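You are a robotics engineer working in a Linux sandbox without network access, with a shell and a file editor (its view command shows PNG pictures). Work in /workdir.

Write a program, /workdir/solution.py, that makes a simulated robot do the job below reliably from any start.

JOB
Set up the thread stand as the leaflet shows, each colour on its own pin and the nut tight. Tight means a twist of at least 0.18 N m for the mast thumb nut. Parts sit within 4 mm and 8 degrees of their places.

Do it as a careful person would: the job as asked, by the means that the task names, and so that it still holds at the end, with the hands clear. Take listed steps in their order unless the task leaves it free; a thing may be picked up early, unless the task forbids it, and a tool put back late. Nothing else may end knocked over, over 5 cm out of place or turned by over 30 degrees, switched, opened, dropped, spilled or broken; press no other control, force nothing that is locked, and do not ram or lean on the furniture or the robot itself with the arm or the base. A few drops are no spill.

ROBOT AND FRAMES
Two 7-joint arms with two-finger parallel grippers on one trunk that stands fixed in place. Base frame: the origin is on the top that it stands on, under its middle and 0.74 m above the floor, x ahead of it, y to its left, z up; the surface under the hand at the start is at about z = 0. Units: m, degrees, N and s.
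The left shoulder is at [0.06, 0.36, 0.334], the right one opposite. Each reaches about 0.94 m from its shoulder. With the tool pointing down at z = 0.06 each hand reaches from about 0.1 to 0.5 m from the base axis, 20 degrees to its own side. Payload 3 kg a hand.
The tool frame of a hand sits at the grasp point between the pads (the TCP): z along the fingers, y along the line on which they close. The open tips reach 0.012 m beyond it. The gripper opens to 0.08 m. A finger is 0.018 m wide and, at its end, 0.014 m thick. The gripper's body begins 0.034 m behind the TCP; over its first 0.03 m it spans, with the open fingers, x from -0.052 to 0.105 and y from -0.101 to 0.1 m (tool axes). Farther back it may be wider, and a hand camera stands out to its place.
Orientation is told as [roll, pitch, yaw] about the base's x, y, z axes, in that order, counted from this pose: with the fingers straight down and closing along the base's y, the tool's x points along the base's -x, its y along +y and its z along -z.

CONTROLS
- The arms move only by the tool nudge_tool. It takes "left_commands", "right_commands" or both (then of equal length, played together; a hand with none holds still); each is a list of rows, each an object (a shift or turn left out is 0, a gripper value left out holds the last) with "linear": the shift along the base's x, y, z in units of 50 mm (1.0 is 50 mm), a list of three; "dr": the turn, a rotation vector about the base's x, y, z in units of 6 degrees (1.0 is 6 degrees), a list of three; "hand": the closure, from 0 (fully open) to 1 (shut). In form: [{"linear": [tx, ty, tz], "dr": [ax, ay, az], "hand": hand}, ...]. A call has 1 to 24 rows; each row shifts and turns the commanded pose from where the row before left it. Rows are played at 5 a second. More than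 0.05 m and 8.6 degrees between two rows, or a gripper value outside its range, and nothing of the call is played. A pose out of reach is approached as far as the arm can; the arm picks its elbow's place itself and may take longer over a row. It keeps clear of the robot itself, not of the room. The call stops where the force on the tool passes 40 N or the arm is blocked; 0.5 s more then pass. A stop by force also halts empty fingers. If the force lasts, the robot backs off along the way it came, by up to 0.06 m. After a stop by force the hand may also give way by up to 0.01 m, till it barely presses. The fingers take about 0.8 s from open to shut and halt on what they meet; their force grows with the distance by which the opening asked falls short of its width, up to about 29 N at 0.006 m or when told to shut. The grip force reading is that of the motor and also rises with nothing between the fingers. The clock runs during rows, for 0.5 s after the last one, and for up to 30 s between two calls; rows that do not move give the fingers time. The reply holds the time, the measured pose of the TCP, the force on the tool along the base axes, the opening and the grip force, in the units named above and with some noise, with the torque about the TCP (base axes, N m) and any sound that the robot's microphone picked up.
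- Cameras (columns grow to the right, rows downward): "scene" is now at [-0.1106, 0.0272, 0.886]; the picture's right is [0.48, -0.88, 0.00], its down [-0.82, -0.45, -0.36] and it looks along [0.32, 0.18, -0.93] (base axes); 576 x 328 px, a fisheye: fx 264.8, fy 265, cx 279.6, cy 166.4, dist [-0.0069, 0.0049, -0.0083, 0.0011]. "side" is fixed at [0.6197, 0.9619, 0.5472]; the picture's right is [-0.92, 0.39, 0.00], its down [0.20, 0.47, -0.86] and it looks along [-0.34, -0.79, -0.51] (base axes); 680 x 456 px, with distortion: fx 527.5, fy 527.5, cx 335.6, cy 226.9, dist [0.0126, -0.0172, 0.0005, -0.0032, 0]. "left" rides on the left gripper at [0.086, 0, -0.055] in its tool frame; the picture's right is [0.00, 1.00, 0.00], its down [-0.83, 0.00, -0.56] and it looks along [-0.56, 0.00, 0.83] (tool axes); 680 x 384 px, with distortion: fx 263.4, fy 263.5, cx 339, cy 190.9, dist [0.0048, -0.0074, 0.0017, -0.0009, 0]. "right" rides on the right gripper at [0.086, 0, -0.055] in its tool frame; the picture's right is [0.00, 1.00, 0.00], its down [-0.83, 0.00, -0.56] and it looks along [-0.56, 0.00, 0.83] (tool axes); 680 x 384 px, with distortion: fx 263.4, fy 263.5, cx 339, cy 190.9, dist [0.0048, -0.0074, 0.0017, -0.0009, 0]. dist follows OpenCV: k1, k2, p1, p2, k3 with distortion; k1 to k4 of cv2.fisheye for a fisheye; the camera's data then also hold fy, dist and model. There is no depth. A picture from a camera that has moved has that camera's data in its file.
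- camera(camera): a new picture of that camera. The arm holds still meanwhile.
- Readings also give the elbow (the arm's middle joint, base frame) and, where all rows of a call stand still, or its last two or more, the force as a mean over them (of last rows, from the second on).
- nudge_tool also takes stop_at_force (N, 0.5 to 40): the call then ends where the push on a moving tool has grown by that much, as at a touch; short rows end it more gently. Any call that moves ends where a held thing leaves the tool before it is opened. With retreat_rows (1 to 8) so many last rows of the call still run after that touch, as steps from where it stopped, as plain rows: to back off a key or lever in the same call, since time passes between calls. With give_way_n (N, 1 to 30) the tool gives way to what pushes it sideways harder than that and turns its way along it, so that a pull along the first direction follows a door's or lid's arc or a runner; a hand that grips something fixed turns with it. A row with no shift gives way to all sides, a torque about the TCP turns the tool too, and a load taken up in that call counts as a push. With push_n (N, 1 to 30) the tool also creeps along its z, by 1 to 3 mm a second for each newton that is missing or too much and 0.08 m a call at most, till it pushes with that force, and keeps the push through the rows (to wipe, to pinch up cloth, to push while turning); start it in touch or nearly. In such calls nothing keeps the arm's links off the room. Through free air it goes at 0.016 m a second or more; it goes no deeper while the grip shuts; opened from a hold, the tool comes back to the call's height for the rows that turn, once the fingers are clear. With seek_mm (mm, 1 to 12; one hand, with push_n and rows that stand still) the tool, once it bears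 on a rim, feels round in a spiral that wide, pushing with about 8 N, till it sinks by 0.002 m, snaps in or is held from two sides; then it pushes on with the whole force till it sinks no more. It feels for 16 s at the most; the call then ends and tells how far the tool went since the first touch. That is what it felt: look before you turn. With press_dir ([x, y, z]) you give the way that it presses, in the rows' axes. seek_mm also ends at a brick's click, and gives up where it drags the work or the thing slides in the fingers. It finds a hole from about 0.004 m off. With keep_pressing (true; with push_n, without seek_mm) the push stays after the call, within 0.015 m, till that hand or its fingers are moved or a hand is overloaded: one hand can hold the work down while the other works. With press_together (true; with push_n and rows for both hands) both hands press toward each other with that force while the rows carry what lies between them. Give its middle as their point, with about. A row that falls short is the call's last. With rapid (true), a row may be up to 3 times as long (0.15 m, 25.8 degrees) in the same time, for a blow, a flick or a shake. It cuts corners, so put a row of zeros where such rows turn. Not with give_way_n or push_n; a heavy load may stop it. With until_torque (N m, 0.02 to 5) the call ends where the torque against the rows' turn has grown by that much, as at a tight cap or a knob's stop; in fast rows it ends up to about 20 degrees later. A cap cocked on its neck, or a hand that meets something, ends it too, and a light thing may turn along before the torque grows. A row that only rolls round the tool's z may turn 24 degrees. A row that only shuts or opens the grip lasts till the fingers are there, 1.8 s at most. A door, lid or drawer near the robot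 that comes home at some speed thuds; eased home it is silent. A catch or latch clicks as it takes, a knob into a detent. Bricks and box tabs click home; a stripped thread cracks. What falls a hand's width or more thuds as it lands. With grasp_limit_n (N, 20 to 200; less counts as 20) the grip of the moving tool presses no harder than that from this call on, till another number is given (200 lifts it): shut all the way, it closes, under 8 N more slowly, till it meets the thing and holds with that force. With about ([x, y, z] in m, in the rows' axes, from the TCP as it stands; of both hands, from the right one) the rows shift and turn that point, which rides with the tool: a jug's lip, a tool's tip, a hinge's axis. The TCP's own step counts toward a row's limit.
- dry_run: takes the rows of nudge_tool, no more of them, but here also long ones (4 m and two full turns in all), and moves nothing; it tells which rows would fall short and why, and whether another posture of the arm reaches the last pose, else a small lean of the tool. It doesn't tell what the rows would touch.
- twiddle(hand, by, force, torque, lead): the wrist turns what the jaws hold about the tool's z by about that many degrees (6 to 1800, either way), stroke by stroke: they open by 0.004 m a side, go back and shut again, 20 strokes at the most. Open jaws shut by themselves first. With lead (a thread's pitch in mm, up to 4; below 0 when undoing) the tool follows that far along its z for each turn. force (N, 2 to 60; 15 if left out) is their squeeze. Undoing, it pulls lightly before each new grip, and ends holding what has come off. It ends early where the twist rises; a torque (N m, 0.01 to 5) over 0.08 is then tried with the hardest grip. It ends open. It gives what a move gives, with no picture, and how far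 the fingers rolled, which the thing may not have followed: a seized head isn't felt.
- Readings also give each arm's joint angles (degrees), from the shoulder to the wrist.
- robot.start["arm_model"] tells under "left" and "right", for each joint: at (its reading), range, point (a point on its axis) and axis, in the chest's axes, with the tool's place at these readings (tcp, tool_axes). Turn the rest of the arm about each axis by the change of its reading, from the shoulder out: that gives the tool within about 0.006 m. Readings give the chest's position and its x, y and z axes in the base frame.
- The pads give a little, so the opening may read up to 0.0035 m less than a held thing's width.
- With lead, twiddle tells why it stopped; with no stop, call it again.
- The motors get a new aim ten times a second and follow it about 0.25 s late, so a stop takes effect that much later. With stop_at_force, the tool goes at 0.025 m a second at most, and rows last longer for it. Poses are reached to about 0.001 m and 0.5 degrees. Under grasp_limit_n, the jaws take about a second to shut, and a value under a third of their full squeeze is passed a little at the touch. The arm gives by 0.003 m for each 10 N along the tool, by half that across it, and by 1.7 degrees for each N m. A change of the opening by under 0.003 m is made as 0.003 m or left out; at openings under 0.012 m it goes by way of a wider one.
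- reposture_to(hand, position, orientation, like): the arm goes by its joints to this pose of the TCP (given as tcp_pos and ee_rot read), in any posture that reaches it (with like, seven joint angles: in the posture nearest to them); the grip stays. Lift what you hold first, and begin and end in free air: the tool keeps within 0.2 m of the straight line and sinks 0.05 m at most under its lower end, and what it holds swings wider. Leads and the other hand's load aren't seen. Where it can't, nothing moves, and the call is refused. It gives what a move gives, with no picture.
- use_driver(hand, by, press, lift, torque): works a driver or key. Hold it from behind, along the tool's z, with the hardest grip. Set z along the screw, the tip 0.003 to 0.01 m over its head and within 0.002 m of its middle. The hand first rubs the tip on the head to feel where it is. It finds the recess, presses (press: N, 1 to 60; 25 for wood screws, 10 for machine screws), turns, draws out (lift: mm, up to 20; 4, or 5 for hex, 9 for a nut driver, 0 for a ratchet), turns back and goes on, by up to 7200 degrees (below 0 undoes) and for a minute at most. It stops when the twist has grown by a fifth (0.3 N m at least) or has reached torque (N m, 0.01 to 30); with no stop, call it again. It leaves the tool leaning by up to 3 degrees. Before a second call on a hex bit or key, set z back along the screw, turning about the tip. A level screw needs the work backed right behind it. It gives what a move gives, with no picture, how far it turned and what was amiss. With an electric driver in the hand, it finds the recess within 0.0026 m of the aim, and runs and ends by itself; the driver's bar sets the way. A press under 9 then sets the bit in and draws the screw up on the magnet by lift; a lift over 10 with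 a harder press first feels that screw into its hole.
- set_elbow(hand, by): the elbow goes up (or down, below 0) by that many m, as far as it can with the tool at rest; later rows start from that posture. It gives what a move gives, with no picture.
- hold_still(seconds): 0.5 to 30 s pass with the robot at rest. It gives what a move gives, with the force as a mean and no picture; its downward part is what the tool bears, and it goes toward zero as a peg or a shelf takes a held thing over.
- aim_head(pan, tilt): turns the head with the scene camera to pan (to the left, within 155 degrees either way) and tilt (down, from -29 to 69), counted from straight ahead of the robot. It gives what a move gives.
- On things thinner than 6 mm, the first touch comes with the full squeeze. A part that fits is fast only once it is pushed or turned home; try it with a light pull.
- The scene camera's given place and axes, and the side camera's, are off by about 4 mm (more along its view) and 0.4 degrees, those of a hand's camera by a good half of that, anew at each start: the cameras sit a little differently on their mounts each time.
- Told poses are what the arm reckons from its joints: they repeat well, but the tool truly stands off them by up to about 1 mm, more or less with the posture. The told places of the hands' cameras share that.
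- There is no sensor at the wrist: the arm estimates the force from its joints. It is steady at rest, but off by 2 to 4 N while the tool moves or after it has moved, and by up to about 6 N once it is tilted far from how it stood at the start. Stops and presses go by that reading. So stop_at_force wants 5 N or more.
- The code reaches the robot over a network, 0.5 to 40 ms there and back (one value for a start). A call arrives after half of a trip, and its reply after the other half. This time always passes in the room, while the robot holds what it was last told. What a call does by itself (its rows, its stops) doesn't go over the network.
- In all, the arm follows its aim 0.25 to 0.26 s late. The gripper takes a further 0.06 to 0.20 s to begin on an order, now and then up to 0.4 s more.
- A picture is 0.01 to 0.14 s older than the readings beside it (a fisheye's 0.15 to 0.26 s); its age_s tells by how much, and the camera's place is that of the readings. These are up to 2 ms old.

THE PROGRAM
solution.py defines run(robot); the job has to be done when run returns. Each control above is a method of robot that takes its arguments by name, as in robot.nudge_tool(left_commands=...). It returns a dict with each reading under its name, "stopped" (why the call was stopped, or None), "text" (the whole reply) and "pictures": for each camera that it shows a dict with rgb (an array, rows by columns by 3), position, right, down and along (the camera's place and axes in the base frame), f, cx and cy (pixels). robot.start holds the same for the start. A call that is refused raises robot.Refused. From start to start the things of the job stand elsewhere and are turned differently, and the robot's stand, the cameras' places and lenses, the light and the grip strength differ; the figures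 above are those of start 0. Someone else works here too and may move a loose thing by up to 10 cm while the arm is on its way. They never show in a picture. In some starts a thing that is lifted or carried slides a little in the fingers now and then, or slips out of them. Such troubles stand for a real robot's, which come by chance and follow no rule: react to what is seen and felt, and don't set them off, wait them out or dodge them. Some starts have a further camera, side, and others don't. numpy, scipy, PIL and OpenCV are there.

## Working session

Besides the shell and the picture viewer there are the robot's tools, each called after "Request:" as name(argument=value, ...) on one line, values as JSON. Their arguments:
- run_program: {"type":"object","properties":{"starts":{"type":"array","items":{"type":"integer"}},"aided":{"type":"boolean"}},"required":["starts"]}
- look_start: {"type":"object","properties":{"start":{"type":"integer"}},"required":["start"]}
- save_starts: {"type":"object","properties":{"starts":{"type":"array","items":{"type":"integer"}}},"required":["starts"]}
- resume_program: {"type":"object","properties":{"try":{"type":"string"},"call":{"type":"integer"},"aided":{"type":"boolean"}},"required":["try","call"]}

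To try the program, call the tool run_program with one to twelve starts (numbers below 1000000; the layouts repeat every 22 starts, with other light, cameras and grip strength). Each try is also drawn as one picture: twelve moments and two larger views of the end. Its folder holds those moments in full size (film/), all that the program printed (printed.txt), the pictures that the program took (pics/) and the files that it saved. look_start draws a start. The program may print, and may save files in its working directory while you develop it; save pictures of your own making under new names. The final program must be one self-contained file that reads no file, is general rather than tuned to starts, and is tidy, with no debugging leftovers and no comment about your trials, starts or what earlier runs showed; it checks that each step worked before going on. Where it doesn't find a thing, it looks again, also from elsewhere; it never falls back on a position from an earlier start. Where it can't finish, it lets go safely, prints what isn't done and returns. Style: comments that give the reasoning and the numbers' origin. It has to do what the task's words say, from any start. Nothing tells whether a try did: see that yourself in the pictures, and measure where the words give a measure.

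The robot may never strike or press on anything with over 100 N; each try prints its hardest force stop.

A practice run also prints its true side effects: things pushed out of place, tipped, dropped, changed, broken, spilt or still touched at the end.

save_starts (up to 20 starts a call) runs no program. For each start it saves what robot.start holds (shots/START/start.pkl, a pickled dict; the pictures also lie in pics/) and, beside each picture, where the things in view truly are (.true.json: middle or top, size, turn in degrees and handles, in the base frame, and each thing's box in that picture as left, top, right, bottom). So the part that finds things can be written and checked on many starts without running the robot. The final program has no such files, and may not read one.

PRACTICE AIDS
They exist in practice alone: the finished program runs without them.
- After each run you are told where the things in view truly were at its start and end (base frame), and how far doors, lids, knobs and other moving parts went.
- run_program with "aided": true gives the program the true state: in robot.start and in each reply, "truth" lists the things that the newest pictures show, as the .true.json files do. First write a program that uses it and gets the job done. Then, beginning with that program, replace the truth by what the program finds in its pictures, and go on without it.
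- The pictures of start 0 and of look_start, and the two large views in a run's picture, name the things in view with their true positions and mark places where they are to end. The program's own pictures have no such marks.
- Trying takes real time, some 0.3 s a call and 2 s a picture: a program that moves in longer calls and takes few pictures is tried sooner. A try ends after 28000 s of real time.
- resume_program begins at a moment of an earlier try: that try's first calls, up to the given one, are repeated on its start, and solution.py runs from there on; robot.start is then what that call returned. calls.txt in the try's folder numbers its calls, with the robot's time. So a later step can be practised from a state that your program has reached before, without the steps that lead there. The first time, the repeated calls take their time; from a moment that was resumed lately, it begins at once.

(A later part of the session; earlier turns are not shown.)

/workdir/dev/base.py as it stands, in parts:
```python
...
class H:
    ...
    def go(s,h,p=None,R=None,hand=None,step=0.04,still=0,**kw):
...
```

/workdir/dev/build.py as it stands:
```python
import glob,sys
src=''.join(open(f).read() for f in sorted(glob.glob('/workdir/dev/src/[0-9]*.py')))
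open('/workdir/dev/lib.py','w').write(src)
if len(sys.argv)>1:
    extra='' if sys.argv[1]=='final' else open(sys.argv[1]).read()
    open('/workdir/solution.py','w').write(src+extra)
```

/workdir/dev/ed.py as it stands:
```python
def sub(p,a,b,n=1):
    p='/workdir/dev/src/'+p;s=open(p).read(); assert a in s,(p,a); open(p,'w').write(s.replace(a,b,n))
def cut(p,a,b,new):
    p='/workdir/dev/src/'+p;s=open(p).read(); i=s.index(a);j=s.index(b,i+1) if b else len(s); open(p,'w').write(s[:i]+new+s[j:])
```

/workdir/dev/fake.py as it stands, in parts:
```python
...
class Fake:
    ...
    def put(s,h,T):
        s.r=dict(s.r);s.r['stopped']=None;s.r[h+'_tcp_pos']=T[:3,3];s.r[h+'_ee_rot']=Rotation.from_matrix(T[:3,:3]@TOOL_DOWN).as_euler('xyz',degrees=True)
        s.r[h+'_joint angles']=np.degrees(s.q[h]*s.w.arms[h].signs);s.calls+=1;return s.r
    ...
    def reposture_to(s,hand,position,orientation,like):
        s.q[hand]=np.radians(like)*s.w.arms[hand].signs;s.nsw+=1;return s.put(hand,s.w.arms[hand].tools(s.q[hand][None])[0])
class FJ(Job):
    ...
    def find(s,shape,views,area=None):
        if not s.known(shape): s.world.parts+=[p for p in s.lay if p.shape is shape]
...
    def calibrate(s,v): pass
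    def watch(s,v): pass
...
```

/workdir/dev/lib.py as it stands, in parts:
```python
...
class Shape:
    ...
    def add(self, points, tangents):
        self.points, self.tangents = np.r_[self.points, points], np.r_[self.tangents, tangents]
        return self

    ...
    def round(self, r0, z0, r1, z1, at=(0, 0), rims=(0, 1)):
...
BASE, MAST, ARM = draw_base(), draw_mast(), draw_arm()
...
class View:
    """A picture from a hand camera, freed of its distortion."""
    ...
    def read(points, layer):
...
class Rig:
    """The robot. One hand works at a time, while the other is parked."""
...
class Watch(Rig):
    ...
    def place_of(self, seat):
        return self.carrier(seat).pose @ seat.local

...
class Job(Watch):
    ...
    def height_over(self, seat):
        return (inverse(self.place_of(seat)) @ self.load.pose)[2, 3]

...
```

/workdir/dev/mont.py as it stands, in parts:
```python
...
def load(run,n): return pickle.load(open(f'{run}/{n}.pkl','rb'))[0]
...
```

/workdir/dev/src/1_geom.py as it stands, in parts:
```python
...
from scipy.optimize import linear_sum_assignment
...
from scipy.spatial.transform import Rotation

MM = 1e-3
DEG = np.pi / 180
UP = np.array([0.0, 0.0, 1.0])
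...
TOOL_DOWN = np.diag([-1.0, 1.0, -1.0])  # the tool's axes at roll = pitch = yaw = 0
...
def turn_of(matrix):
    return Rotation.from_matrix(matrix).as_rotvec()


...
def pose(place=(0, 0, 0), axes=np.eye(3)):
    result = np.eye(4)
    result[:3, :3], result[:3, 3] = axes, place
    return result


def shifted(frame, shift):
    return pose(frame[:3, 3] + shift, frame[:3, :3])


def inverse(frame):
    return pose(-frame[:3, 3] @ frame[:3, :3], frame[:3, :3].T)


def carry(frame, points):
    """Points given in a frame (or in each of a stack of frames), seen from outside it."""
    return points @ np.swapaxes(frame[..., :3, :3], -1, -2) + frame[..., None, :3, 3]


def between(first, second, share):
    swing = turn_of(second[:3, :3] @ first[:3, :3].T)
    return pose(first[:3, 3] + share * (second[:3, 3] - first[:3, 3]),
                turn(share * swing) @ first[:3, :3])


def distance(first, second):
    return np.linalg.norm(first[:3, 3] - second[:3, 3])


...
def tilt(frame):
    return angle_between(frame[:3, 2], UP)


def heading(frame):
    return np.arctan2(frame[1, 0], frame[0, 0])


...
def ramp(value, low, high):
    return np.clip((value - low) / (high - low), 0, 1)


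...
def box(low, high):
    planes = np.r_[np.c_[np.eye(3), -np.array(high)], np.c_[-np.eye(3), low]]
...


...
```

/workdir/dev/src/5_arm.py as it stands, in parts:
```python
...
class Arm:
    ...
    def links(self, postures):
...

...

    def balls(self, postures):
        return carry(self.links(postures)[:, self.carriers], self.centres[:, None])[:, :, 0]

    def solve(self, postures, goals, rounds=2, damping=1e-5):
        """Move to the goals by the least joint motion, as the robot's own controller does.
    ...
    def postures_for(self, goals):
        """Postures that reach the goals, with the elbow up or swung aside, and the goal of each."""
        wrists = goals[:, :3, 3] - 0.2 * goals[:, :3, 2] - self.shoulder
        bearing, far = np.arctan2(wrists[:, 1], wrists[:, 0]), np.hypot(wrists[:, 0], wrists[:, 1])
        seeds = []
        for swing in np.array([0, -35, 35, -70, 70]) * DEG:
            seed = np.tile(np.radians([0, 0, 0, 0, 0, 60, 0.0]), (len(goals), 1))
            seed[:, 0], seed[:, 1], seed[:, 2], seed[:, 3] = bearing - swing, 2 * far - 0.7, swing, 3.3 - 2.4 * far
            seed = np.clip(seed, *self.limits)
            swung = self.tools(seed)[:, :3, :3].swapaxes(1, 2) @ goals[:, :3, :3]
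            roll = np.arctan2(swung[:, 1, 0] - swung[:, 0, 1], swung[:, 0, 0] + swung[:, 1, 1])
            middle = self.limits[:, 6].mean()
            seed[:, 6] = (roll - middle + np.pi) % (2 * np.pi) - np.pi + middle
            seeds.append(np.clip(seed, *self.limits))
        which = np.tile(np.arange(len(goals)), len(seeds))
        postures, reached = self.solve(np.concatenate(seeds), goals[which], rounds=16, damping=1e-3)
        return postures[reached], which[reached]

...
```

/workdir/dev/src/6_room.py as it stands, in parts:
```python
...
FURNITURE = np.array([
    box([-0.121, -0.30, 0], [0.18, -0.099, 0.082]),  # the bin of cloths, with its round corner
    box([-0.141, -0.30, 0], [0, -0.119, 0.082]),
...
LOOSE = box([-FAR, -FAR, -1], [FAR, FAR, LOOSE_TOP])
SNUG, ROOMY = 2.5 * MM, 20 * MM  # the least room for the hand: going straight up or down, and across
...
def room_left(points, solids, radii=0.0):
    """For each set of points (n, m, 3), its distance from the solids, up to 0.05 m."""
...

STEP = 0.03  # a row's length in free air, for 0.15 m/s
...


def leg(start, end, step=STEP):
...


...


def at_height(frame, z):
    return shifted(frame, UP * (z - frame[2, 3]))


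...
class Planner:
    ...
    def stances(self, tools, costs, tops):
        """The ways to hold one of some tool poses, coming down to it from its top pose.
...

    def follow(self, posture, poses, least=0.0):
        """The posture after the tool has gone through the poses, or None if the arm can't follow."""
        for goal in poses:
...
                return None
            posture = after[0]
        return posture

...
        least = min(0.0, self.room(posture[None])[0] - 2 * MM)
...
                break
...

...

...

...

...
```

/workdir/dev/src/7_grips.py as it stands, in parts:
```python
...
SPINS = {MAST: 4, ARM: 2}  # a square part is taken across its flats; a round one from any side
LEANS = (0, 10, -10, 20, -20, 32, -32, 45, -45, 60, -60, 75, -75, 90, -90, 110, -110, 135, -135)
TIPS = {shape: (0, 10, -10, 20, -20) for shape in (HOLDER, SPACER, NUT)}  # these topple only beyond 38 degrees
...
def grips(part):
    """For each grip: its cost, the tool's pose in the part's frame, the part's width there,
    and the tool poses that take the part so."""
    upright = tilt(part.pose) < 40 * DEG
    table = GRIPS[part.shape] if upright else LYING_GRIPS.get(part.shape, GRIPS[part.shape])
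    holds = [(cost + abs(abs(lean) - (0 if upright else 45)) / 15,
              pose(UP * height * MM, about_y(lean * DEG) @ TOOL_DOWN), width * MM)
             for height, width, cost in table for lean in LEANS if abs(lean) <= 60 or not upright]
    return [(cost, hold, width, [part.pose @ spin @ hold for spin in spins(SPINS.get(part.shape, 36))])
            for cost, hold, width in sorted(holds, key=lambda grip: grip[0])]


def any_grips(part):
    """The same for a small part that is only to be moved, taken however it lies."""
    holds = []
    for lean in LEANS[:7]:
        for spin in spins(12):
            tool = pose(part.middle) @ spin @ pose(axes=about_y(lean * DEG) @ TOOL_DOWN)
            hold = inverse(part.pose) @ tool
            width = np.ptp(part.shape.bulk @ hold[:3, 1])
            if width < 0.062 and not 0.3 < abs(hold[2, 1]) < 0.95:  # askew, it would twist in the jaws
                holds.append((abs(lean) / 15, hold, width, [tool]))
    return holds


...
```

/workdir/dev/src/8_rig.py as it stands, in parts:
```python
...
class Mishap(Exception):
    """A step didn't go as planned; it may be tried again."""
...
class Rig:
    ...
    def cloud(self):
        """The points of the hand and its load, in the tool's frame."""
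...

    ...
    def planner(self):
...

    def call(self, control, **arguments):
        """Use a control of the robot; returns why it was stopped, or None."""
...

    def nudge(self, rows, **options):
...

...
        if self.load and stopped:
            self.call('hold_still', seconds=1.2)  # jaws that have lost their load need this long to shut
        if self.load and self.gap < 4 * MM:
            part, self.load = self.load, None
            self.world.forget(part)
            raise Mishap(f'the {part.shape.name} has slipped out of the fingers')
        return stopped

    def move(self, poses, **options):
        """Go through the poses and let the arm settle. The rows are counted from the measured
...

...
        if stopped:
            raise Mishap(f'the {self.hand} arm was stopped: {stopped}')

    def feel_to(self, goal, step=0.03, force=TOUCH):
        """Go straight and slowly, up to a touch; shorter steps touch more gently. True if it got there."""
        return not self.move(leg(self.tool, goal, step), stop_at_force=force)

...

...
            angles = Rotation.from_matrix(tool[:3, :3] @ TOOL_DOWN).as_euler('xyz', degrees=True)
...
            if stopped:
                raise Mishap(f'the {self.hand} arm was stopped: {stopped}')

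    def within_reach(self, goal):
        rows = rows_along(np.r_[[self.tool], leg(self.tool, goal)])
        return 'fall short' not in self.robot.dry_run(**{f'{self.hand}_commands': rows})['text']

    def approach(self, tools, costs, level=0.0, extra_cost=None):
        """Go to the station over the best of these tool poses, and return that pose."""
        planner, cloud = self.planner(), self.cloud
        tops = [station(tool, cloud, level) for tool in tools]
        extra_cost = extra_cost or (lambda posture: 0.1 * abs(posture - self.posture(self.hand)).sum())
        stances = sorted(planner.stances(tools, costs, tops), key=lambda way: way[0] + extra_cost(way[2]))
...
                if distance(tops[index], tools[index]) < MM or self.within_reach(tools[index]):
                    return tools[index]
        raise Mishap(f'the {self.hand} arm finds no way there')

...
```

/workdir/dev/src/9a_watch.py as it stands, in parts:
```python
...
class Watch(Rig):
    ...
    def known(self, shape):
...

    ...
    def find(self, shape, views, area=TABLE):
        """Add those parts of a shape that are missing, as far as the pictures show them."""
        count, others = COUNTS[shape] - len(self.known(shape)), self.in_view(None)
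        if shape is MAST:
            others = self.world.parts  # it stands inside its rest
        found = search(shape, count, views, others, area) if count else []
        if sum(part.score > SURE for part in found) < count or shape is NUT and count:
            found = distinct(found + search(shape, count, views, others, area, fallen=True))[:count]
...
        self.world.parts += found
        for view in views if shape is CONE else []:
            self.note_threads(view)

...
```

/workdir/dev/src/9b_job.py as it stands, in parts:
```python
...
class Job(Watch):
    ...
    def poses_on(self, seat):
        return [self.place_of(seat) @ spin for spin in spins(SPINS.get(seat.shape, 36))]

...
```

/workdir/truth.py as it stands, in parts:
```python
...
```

```bash
cd /workdir/dev
python3 - <<'EOF'
from ed import *
sub('1_geom.py','from scipy.spatial.transform import Rotation','from scipy.sparse.csgraph import dijkstra\nfrom scipy.spatial.distance import cdist\nfrom scipy.spatial.transform import Rotation')
sub('6_room.py',"    box([-0.09, -0.27, 0], [0.06, -0.125, 0.12]),  # the cloth in it\n","")
sub('6_room.py',"# the bin, with its round front corner","# the bin of cloths, with its round corner")
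sub('5_arm.py','''    def balls(self, postures):''','''    def tools(self, postures):
        return self.links(postures)[:, -1] @ self.tool

    def balls(self, postures):''')
sub('5_arm.py',"swung = (self.links(seed)[:, -1] @ self.tool)[:, :3, :3]","swung = self.tools(seed)[:, :3, :3]")
cut('6_room.py','STEP = 0.03','def at_height','''STEP = 0.03  # a row's length in free air, for 0.15 m/s
# The most that each joint turns in one move by the joints: over so little, the robot goes straight.
STRIDE = np.radians([30, 30, 30, 30, 45, 45, 90])


def leg(start, end, step=STEP):
    swing = np.linalg.norm(turn_of(end[:3, :3] @ start[:3, :3].T))
    count = int(np.ceil(max(distance(start, end) / step, swing / (7.5 * DEG), 1)))
    return np.array([between(start, end, share) for share in np.arange(1, count + 1) / count])


def strides(start, end, share=1.0):
    count = int(np.ceil(abs((end - start) / STRIDE).max() / share + 1e-6))
    return np.linspace(start, end, count + 1)[1:]


''')
cut('6_room.py','    def follow(self',None,'''    def follow(self, posture, poses, least=0.0):
        """The posture after the tool has gone through the poses, or None if the arm can't follow."""
        for goal in poses:
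            after, reached = self.arm.solve(posture[None], goal, rounds=3)
            if not reached[0] or abs(after - posture).max() > 25 * DEG or self.room(after)[0] < least:
                return None
            posture = after[0]
        return posture

    def way_out(self, posture, tool, cloud):
        """The posture and pose straight above these where the hand has room to cross, or the most it can get."""
        least = min(0.0, self.room(posture[None])[0] - 2 * MM)
        snug = min(SNUG, room_left(carry(tool[None], cloud), self.solids)[0] - MM)
        best = self.crossing_room(posture[None], cloud)[0], posture, tool
        while best[0] < 0 and tool[2, 3] < 0.45:
            tool = shifted(tool, UP * 0.015)
            posture = self.follow(posture, [tool], least)
            if posture is None or room_left(carry(tool[None], cloud), self.solids)[0] < snug:
                break
            room = self.crossing_room(posture[None], cloud)[0]
            if room > best[0] + MM:
                best = room, posture, tool
        return best[1:]

    def crossing_room(self, postures, cloud):
        """The room to spare, with the hand ROOMY from everything and its fingers below the level."""
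        tools = self.arm.tools(postures)
        hand = room_left(carry(tools, cloud[::3]), np.r_[self.solids, LOOSE[None]]) - ROOMY
        return np.where(tools[:, 2, 2] < -0.2, np.minimum(self.room(postures), hand), -1)

    def route(self, start, goal, cloud):
        """Postures a stride apart that lead to the goal, or None. The straight way is tried first,
        and then ways over postures that are scattered about it, ever more widely."""
        ends = np.array([start, goal])
        lacking = np.minimum(self.crossing_room(ends, cloud) - 2 * MM, 0)

        def free(postures):  # an end that lacks room may be left, as long as the room grows
            excuse = (lacking * ramp(cdist(postures / STRIDE, ends / STRIDE), 1.5, 0)).min(axis=1)
            return self.crossing_room(postures, cloud) >= excuse

        chance = np.random.default_rng()
        for spread in (0, 0.5, 1.0, 1.5):
            nodes = start + chance.random((250 if spread else 0, 1)) * (goal - start)
            nodes = np.clip(nodes + spread * STRIDE * chance.normal(size=nodes.shape), *self.arm.limits + [[0.1], [-0.1]])
            nodes = np.r_[ends, nodes[free(nodes)]] if spread else ends
            lengths, checked = cdist(nodes / STRIDE, nodes / STRIDE) ** 1.5 + 1, set()
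            for _ in range(60):
                before = dijkstra(lengths, indices=1, return_predecessors=True)[1]
                if before[0] < 0:
                    break
                hops = [(0, before[0])]
                while hops[-1][1] != 1:
                    hops.append((hops[-1][1], before[hops[-1][1]]))
                for a, b in set(hops) - checked:
                    checked.add((a, b))
                    if not free(strides(nodes[a], nodes[b], 0.1)).all():
                        lengths[a, b] = lengths[b, a] = 0
                if all(lengths[hop] for hop in hops):
                    return np.concatenate([strides(nodes[a], nodes[b]) for a, b in hops])
        return None


''')
cut('8_rig.py','    def swing(self','    def within_reach','''    def cross(self, postures):
        arm = self.world.arms[self.hand]
        for posture, tool in zip(postures, arm.tools(postures)):
            angles = Rotation.from_matrix(tool[:3, :3] @ TOOL_DOWN).as_euler('xyz', degrees=True)
            stopped = self.act('reposture_to', hand=self.hand, position=tool[:3, 3].tolist(),
                               orientation=angles.tolist(), like=np.degrees(posture * arm.signs).tolist())
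            if stopped:
                raise Mishap(f'the {self.hand} arm was stopped: {stopped}')

''')
cut('8_rig.py','    def nudge(self','        if self.load and stopped','''    def nudge(self, rows, **options):
        return self.act('nudge_tool', **{f'{self.hand}_commands': rows}, **options)

    def act(self, control, **arguments):
        """The same, and see that the load is still there."""
        stopped = self.call(control, **arguments)
''')
cut('8_rig.py','        for _, index, posture in stances[:12]','        raise Mishap(f\'the {self.hand} arm finds','''        for _, index, posture in stances[:6]:
            here, high = planner.way_out(self.posture(self.hand), self.tool, cloud)
            route = planner.route(here, planner.way_out(posture, tops[index], cloud)[0], cloud)
            if route is not None:
                self.go_straight(high)
                self.cross(route)
                self.go_straight(tops[index])
                if distance(tops[index], tools[index]) < MM or self.within_reach(tools[index]):
                    return tools[index]
''')
cut('8_rig.py','    def go(self','    def feel_to','''    def go_straight(self, goal):
        stopped = distance(self.tool, goal) > 3 * MM and self.move(leg(self.tool, goal))
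        if stopped:
            raise Mishap(f'the {self.hand} arm was stopped: {stopped}')

''')
sub('7_grips.py','LEANS = (0, 15, -15, 30, -30, 45,','LEANS = (0, 10, -10, 20, -20, 32, -32, 45,')
sub('7_grips.py','for lean in LEANS[:5]','for lean in LEANS[:7]')
sub('7_grips.py','SPINS.get(part.shape, 24)','SPINS.get(part.shape, 36)')
sub('9b_job.py','SPINS.get(seat.shape, 24)','SPINS.get(seat.shape, 36)')
sub('9a_watch.py','''        self.world.parts += found
''','''        for part in found:  # seen from afar, a part may seem to be sunk into the table
            sunk = min(0, room_left(carry(part.pose[None], part.shape.bulk), self.world.floors)[0])
            part.pose = shifted(part.pose, -UP * sunk)
        self.world.parts += found
''')
s=open('fake.py').read()
s=s.replace("s.nsw+=1;return s.put(hand,s.tool(hand))","s.nsw+=1;return s.put(hand,s.w.arms[hand].tools(s.q[hand][None])[0])")
s=s.replace("""        if not s.known(shape): s.world.parts+=[p for p in s.lay if p.shape is shape]
""","""        if not s.known(shape): s.world.parts+=[p for p in s.lay if p.shape is shape]
        for p in s.known(shape): p.pose=shifted(p.pose,-UP*min(0,room_left(carry(p.pose[None],p.shape.bulk),s.world.floors)[0]))
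""")
open('fake.py','w').write(s)
EOF
python3 build.py; export OMP_NUM_THREADS=1; (timeout 560 python3 fake.py 0 1 2 3 > /tmp/fa.txt 2>&1 & timeout 560 python3 fake.py 4 5 6 7 > /tmp/fb.txt 2>&1; wait); cat /tmp/fa.txt /tmp/fb.txt | uniq -c | cut -c1-330
```

```text
      1    NOWAY holder [ 464.6 -196.8    8. ] tilt 0.0 yaw -0.0 rel mast [-18.4 -51.8]
      1 0  padR2.2 padR1.7 padR1.6 padL3.5/10 holR1.3/10 holR0.2 holL0.8 holL0.2 masR1.6 conL2.9 conR4.9/10 conL6.0/20 conR6.5/20 guiL4.0 spaL1.0 guiL2.9/10 nut*L3.1/20 nutR1.1 | swings 152 calls 438 67s
      1    NOWAY pad [ 341.8 -293.     8. ] tilt 0.0 yaw 0.1 rel mast [-141.2  -48. ]
      1    NOWAY pad [ 181.7 -280.1    0.4] tilt 0.0 yaw 0.1 rel mast [-301.3  -35.1]
      1 1  padR2.1 padL1.9 padL1.6 padL1.6 holR0.5 holR0.8 holR2.0 holR0.2 masR1.3 conR2.1 conR2.0 conL2.4 conR7.7/45 guiL5.2/10 spaL0.6 guiL3.5/20 nut*R1.9/10 nutR1.0 | swings 131 calls 416 55s
      2    A picture is left out: the right arm finds no way there
      1    NOWAY holder [ 478.1 -394.9    8.2] tilt 0.0 yaw -0.0 rel mast [ -4.9 -49.9]
      1 2  padL1.9 padL1.6 padL2.6 padL4.4 holL1.5 holL0.2 holR1.2 holL0.5 masR1.6 conR2.0 conL2.3 conR2.3 conR5.8/32 guiR2.4 spaL4.1/32 guiL3.6/20 nut*L3.1/10 nutR2.1 | swings 151 calls 436 46s
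      2    A picture is left out: the right arm finds no way there
      1    NOWAY pad [ 214.3 -398.2    8. ] tilt 0.0 yaw 0.2 rel mast [-268.7  -53.2]
      1    NOWAY nut [ 318.3 -434.2   12.8] tilt 89.6 yaw -93.2 rel mast [-164.7  -89.2]
      1 3  padL2.0 padL1.6 padL2.9/10 padL1.6 holL0.2 holL2.0/20 holL0.4 holR3.0/10 masR1.3 conR2.0 conR2.1 conR2.1 conR3.1 guiR3.1 spaL1.4 guiL3.6/20 nutR1.6 | swings 128 calls 401 47s
      1 4  padR1.7 padR1.7 padR1.7 padL3.2/10 holR0.5 holR1.7 holL0.5 holR4.8/10 masR1.4 conL3.1 conL5.1/10 conL6.4/32 conR6.6/32 guiL3.6 spaR3.8/20 guiL2.9/10 nutL0.6 | swings 142 calls 416 56s
      1 5  padL2.5 padL1.6 padL1.6 padL4.5/20 holR0.5 holR1.3 holR0.5 holR5.7/10 masR1.3 conR2.0 conR2.1 conR3.3 conR5.7/32 guiL5.3/10 spaR2.3/10 guiL3.9/20 nutL0.6 | swings 126 calls 398 41s
      1    A picture is left out: the right arm finds no way there
      1    NOWAY nut [ 523.4 -344.8   12.1] tilt 84.2 yaw -0.9 rel mast [ 40.4 -49.8]
      1 6  padL2.1 padL1.7 padL3.5/10 padL4.8/10 holL0.3 holL1.7/20 holL1.1/10 holL3.5/20 masR1.6 conR2.0 conR2.0 conR2.0 conL8.0/60 guiL5.6/20 spaL0.7 guiL3.6/20 nutR1.4 | swings 120 calls 394 49s
      2    A picture is left out: the right arm finds no way there
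      1    NOWAY pad [ 156.2 -464.5    0. ] tilt 0.0 yaw 0.1 rel mast [-326.8  -19.5]
      1    !! unreachable right [ 473.5 -509.   161.5] [-108.6    2.5   86.5  146.2   11.5   37.2 -121.6]
      1 7  padL2.0 padL2.9/10 padL4.4/10 padL1.7 holL0.7 holR2.3/10 holR0.2 holR3.6/10 masR1.4 conR2.0 conR2.1 conR2.6 conR3.5 guiR2.5 spaR1.3 guiR1.0 nut*R4.2/20 nutL1.1 | swings 131 calls 417 67s
```

```bash
cd /workdir/dev; ls ../runs/015_start0 ../runs/014_start36/pics | head -30; cat ../runs/014_start36/pics/$(ls ../runs/014_start36/pics | grep json | tail -1) | head -c 900; echo; cat > dbg.py <<'EOF'


# ======== DEBUG ========
import pickle, time, builtins, traceback
np.set_printoptions(precision=1, suppress=True, linewidth=200)
_J = []
def _t(): return f"[{_J[0].readings['time_s']:6.1f} {time.process_time():4.0f} c{_N[0]} p{_N[1]}]"
_N = [0, 0]
def print(*a): builtins.print(_t(), *a, flush=True)
def _log(*a):
    with open('log.txt', 'a') as f: builtins.print(_t(), *a, file=f)
_p = print
def print(*a): _p(*a); _log('>>>', *a)
def _d(p): return f"{p.shape.name} {p.pose[:3,3]*1e3} tilt {tilt(p.pose)/DEG:.1f} yaw {heading(p.pose)/DEG:.1f} s{p.score:.2f}"
_call = Rig.call
def call(s, control, **k):
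    t = s.readings['time_s']; q = s.posture(s.hand); _N[0] += 1
    try: r = _call(s, control, **k)
    except Mishap as e:
        _log('REFUSED', control, s.hand, e); raise
    x = ''
    if control == 'reposture_to':
        like = np.radians(k['like']) * s.world.arms[s.hand].signs
        x = f"dq {np.degrees(like-q).round()} err {np.degrees(abs(like-s.posture(s.hand)).max()):.1f} room {s.planner().room(strides(q, like, .2)).min()*1e3:.0f}"
    else: x = ' '.join(f'{a}={b}' for a, b in k.items() if 'commands' not in a)
    R = s.readings
    _log(f"  {control[:5]} {s.hand[0]} {R['time_s']-t:.1f}s {s.tool[:3,3]*1e3} {np.array(R[s.hand+'_ee_rot'])} F{np.array(R[s.hand+'_ft_force'])} gap {s.gap*1e3:.1f} {x}", r or '', *re.findall(r'heard.*', R['text']))
    return r
Rig.call = call
_look = Rig.look
def look(s):
    rep = s.robot.camera(camera=s.hand); _N[1] += 1; _N[0] += 1
    pic = rep['pictures'][s.hand]
    v = View(pic, s.cameras[s.hand], s.tool, s.gap); v.n = _N[1]
    with open('looks.pkl', 'ab') as f:
        pickle.dump(dict(n=_N[1], hand=s.hand, tool=s.tool, gap=s.gap, offset=v.camera.offset, gains=v.camera.gains, pic={a: b for a, b in pic.items() if a != 'rgb'},
                     parts=[(p.shape.name, p.pose, p is s.load) for p in s.world.parts], hold=s.hold, truth=rep.get('truth')), f)
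    _log('  look', _N[1])
    return v
Rig.look = look
def _wrap(cls, name, after):
    old = getattr(cls, name)
    def new(s, *a, **k):
        r = old(s, *a, **k); after(s, r, *a); return r
    setattr(cls, name, new)
_wrap(Watch, 'survey', lambda s, r: [_log('SURVEY', _d(p), np.median(p.tints, axis=0)*100 if p.tints else '') for p in s.world.parts] and print('survey', len(s.world.parts), 'parts'))
_wrap(Watch, 'calibrate', lambda s, r, v: v and _log('CAL', v[0].camera.offset[:3]*1e3, v[0].camera.offset[3:]/DEG*10, _d(s.known(BASE)[0])))
_wrap(Watch, 'track', lambda s, r, seat, v: _log('TRACK', [x.n for x in v], _d(s.known(BASE)[0]), '|', _d(s.known(MAST)[0]) if seat.carrier is MAST else ''))
_wrap(Watch, 'look_at_load', lambda s, r: _log('LOAD', r.n, f'{s.load.score:.2f}', 'hold', s.hold[:3,3]*1e3, turn_of(s.hold[:3,:3].T @ s._h0[:3,:3])/DEG, 'moved', (inverse(s.hold)[:3,3]-inverse(s._h0)[:3,3])*1e3))
_wrap(Watch, 'sits', lambda s, r, seat, v: _log('SITS', r, [x.n for x in v], _d(seat.part), 'off', (inverse(s.place_of(seat)) @ seat.part.pose)[:3,3]*1e3))
_wrap(Job, 'choose', lambda s, r, seats: _log('PLAN', r.hand, _d(r.part), '->', r.seat.name if r.seat else 'STAGE', f'cost {r.cost:.1f}'))
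_wrap(Job, 'thread', lambda s, r, seat, *a: _log('THREAD', r, f'height {s.height_over(seat)*1e3:.1f} entry {seat.entry*1e3:.0f}'))
def _took(s, r, plan): s._h0 = s.hold; _log('TOOK', _d(s.load), f'gap {s.gap*1e3:.1f} lean {180-tilt(s.hold)/DEG:.0f}')
_wrap(Job, 'take', _took)
_init = Rig.__init__
def init(s, robot): _init(s, robot); _J[:] = [s]
Rig.__init__ = init
_run = run
def run(robot):
    try: _run(robot)
    except Exception: print(traceback.format_exc())
    print('END')
EOF
python3 build.py dbg.py; export OMP_NUM_THREADS=1; (nohup python3 fake.py 8 9 10 11 12 13 14 15 16 17 18 19 20 21 > /tmp/fa.txt 2>&1 &) ; (nohup sh -c 'sleep 60; ps aux --sort=-%cpu | head -8 | cut -c1-200 > /tmp/ps.txt; free -m >> /tmp/ps.txt' >/dev/null 2>&1 &)
```

```text
../runs/014_start36/pics:
000_left.json
000_left.png
000_right.json
000_right.png
000_scene.json
000_scene.png
000_side.json
000_side.png
009_scene.json
009_scene.png
012_scene.json
012_scene.png
015_scene.json
015_scene.png
019_left.json
019_left.png
021_left.json
021_left.png
024_left.json
024_left.png

../runs/015_start0:
calls.txt
film
film.png
pics
printed.txt
solution.py
{"position": [0.3899, 0.3917, 0.1982], "right": [0.4968, 0.8678, -0.0015], "down": [-0.215, 0.1247, 0.9686], "along": [0.8408, -0.4809, 0.2486], "f": 263.4, "cx": 339.0, "cy": 190.9, "fy": 263.5, "dist": [0.0048, -0.0074, 0.0017, -0.0009, 0], "model": "radial", "age_s": 0.102}
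```

Request:
run_program(starts=[4,5], aided=true)

```text
start 4: the program ran to its end; ended at 1047 s after 627 calls; force stops 0; side effects: none; picture: runs/016_start4/film.png
truly, at the start (base frame, m): thread stand base middle [0.417, 0.143, 0.045], turned -91.0 degrees; cone pad middle [0.22, -0.001, 0.013], turned 4.0 degrees; cone holder middle [0.42, -0.01, 0.033], turned -90.0 degrees; overlock cone middle [0.345, 0.338, 0.067], turned -91.0 degrees; cone pad middle [0.343, -0.095, 0.013], turned -79.0 degrees; cone holder middle [0.415, -0.09, 0.033], turned -90.0 degrees; overlock cone middle [0.271, 0.444, 0.067], turned 114.0 degrees; cone pad middle [0.148, -0.191, 0.005], turned -31.0 degrees; cone holder middle [0.45, -0.193, 0.033], turned 158.0 degrees; overlock cone middle [0.251, 0.34, 0.067], turned -91.0 degrees; cone pad middle [0.34, -0.012, 0.013], turned -90.0 degrees; cone holder middle [0.485, -0.06, 0.033], turned -90.0 degrees; overlock cone middle [0.38, 0.428, 0.067], turned -27.0 degrees; square mast middle [0.483, -0.145, 0.118], turned -90.0 degrees; thread guide arm middle [0.312, 0.527, 0.018], turned -1.0 degrees; thread guide arm middle [0.313, 0.577, 0.018], turned -1.0 degrees
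truly, at the end (base frame, m): thread stand base middle [0.417, 0.143, 0.045], turned -91.0 degrees; cone pad middle [0.323, 0.228, 0.019], turned 121.0 degrees; cone holder middle [0.42, -0.01, 0.033], turned -90.0 degrees; overlock cone middle [0.345, 0.338, 0.067], turned -91.0 degrees; cone pad middle [0.341, 0.16, 0.019], turned 11.0 degrees; cone holder middle [0.415, -0.09, 0.033], turned -90.0 degrees; overlock cone middle [0.271, 0.444, 0.067], turned 114.0 degrees; cone pad middle [0.318, 0.121, 0.025], turned -76.0 degrees; cone holder middle [0.45, -0.193, 0.033], turned 158.0 degrees; overlock cone middle [0.251, 0.34, 0.067], turned -91.0 degrees; cone pad middle [0.319, 0.056, 0.018], turned -96.0 degrees; cone holder middle [0.485, -0.06, 0.033], turned -90.0 degrees; overlock cone middle [0.38, 0.428, 0.067], turned -27.0 degrees; square mast middle [0.483, -0.145, 0.118], turned -90.0 degrees; thread guide arm middle [0.312, 0.527, 0.018], turned -1.0 degrees; thread guide arm middle [0.313, 0.577, 0.018], turned -1.0 degrees
was.
[ 438.3  130 c239 p56] Once more: the base is not where it was.
[ 445.4  130 c244 p57] Once more: the base is not where it was.
[ 474.9  137 c257 p59] A pad has been moved by 15 mm.
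[ 496.2  138 c268 p61] Once more: the base is not where it was.
[ 501.7  139 c272 p62] Once more: the base is not where it was.
[ 505.8  141 c275 p63] Once more: the base is not where it was.
[ 543.4  149 c291 p65] A pad has been moved by 12 mm.
[ 582.1  151 c315 p70] Once more: the base is not where it was.
[ 609.3  156 c328 p73] Once more: the base is not where it was.
[ 614.6  157 c332 p74] Once more: the base is not where it was.
[ 618.8  158 c335 p75] Once more: the base is not where it was.
[ 650.6  162 c350 p77] A pad has been moved by 11 mm.
[ 650.6  162 c350 p77] Once more: things have changed round a pad.
[ 673.6  167 c361 p80] Once more: the base is not where it was.
[ 678.9  168 c365 p81] Once more: the base is not where it was.
[ 682.9  169 c368 p82] Once more: the base is not where it was.
[ 711.6  173 c381 p84] A pad has been moved by 9 mm.
[ 711.6  173 c381 p84] Once more: things have changed round a pad.
[ 751.1  179 c401 p87] Once more: the base is not where it was.
[ 756.3  180 c405 p88] Once more: the base is not where it was.
[ 760.2  181 c408 p89] Once more: the base is not where it was.
[ 784.3  185 c419 p91] Once more: things have changed round a pad.
[ 809.5  190 c430 p94] Once more: the base is not where it was.
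[ 814.5  191 c434 p95] Once more: the base is not where it was.
[ 818.5  192 c437 p96] Once more: the base is not where it was.
[ 850.0  197 c452 p98] A pad has been moved by 12 mm.
[ 850.0  197 c452 p98] Once more: things have changed round a pad.
[ 878.3  203 c464 p101] Once more: the base is not where it was.
[ 883.4  204 c468 p102] Once more: the base is not where it was.
[ 887.3  205 c471 p103] Once more: the base is not where it was.
[ 931.5  210 c492 p107] Once more: the base is not where it was.
[ 936.8  211 c496 p108] Once more: the base is not where it was.
[ 941.8  212 c500 p109] Once more: the base is not where it was.
[ 977.4  217 c516 p111] Once more: things have changed round a pad.
[ 983.3  221 c518 p112] Once more: things have changed round a pad.
[1010.0  227 c530 p115] Once more: the base is not where it was.
[1015.3  228 c534 p116] Once more: the base is not where it was.
[1037.2  229 c549 p119] Once more: the base is not where it was.
[1037.2  229 c549 p119] Stopping: the tries are used up.
[1047.5  229 c555 p119] END

start 5: the program ran to its end; ended at 641 s after 385 calls; force stops 0; side effects: none; picture: runs/016_start5/film.png
truly, at the start (base frame, m): thread stand base middle [0.355, 0.05, 0.045], turned -90.0 degrees; cone pad middle [0.253, -0.112, 0.013], turned -90.0 degrees; cone holder middle [0.42, -0.11, 0.033], turned -90.0 degrees; overlock cone middle [0.357, 0.222, 0.067], turned -90.0 degrees; cone pad middle [0.253, -0.2, 0.013], turned -90.0 degrees; cone holder middle [0.411, -0.21, 0.033], turned 127.0 degrees; overlock cone middle [0.237, 0.321, 0.067], turned 175.0 degrees; cone pad middle [0.14, -0.221, 0.005], turned -167.0 degrees; cone holder middle [0.461, -0.291, 0.033], turned 86.0 degrees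; overlock cone middle [0.273, 0.236, 0.067], turned 163.0 degrees; cone pad middle [0.34, -0.112, 0.013], turned -90.0 degrees; cone holder middle [0.485, -0.16, 0.033], turned -90.0 degrees; overlock cone middle [0.357, 0.318, 0.067], turned -90.0 degrees; square mast middle [0.483, -0.245, 0.118], turned -90.0 degrees; thread guide arm middle [0.32, 0.41, 0.018], turned 0.0 degrees; thread guide arm middle [0.32, 0.46, 0.018], turned 0.0 degrees
truly, at the end (base frame, m): thread stand base middle [0.354, 0.051, 0.045], turned -90.0 degrees; cone pad middle [0.258, 0.075, 0.019], turned -38.0 degrees; cone holder middle [0.42, -0.11, 0.033], turned -90.0 degrees; overlock cone middle [0.357, 0.222, 0.067], turned -90.0 degrees; cone pad middle [0.258, 0.145, 0.017], turned 174.0 degrees; cone holder middle [0.411, -0.21, 0.033], turned 127.0 degrees; overlock cone middle [0.237, 0.321, 0.067], turned 175.0 degrees; cone pad middle [0.296, 0.108, 0.033], turned 83.0 degrees; cone holder middle [0.461, -0.291, 0.033], turned 86.0 degrees; overlock cone middle [0.273, 0.236, 0.067], turned 163.0 degrees; cone pad middle [0.233, 0.148, 0.018], turned -135.0 degrees; cone holder middle [0.485, -0.16, 0.033], turned -90.0 degrees; overlock cone middle [0.357, 0.318, 0.067], turned -90.0 degrees; square mast middle [0.483, -0.245, 0.118], turned -90.0 degrees; thread guide arm middle [0.32, 0.41, 0.018], turned 0.0 degrees; thread guide arm middle [0.32, 0.46, 0.018], turned 0.0 degrees
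d for black has met the rim of its seat.
[ 217.7  306 c118 p29] A picture is left out: the left arm finds no way there
[ 217.7  306 c118 p29] Once more: the pad for black is not home.
[ 262.4  310 c144 p34] The pad for black has met the rim of its seat.
[ 270.4  310 c150 p35] The pad for black has met the rim of its seat.
[ 278.3  310 c156 p36] The pad for black has met the rim of its seat.
[ 286.4  311 c162 p37] The pad for black has met the rim of its seat.
[ 294.2  311 c168 p38] The pad for black has met the rim of its seat.
[ 302.0  311 c174 p39] The pad for black has met the rim of its seat.
[ 303.4  311 c175 p39] Once more: the pad for black does not go on.
[ 335.1  313 c199 p45] Once more: the pad for black is not home.
[ 385.0  318 c234 p54] Once more: the pad for black is not home.
[ 432.7  323 c258 p58] The pad for black has met the rim of its seat.
[ 440.4  323 c264 p59] The pad for black has met the rim of its seat.
[ 448.2  324 c270 p60] The pad for black has met the rim of its seat.
[ 473.5  324 c285 p63] A picture is left out: the left arm finds no way there
[ 473.5  324 c285 p63] Once more: the pad for black is not home.
[ 517.9  327 c312 p69] A picture is left out: the left arm finds no way there
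[ 517.9  327 c312 p69] Once more: the pad for black is not home.
[ 530.4  329 c319 p71] Once more: things have changed round a pad.
[ 536.3  329 c323 p72] Once more: things have changed round a pad.
[ 553.0  331 c332 p74] Once more: things have changed round a pad.
[ 566.8  332 c340 p75] Once more: things have changed round a pad.
[ 574.3  333 c344 p77] Once more: things have changed round a pad.
[ 590.8  334 c355 p78] Once more: things have changed round a pad.
[ 604.4  336 c363 p80] Once more: things have changed round a pad.
[ 604.4  352 c363 p80] Once more: no way is found to take a pad.
[ 604.4  368 c363 p80] Once more: no way is found to take a pad.
[ 604.4  384 c363 p80] Once more: no way is found to take a pad.
[ 604.4  400 c363 p80] Once more: no way is found to take a pad.
[ 604.4  416 c363 p80] Once more: no way is found to take a pad.
[ 604.4  432 c363 p80] Once more: no way is found to take a pad.
[ 604.4  447 c363 p80] Once more: no way is found to take a pad.
[ 604.4  462 c363 p80] Once more: no way is found to take a pad.
[ 604.4  476 c363 p80] Once more: no way is found to take a pad.
[ 604.4  492 c363 p80] Once more: no way is found to take a pad.
[ 604.4  492 c363 p80] Stopping: the tries are used up.
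[ 640.7  492 c367 p80] END
```

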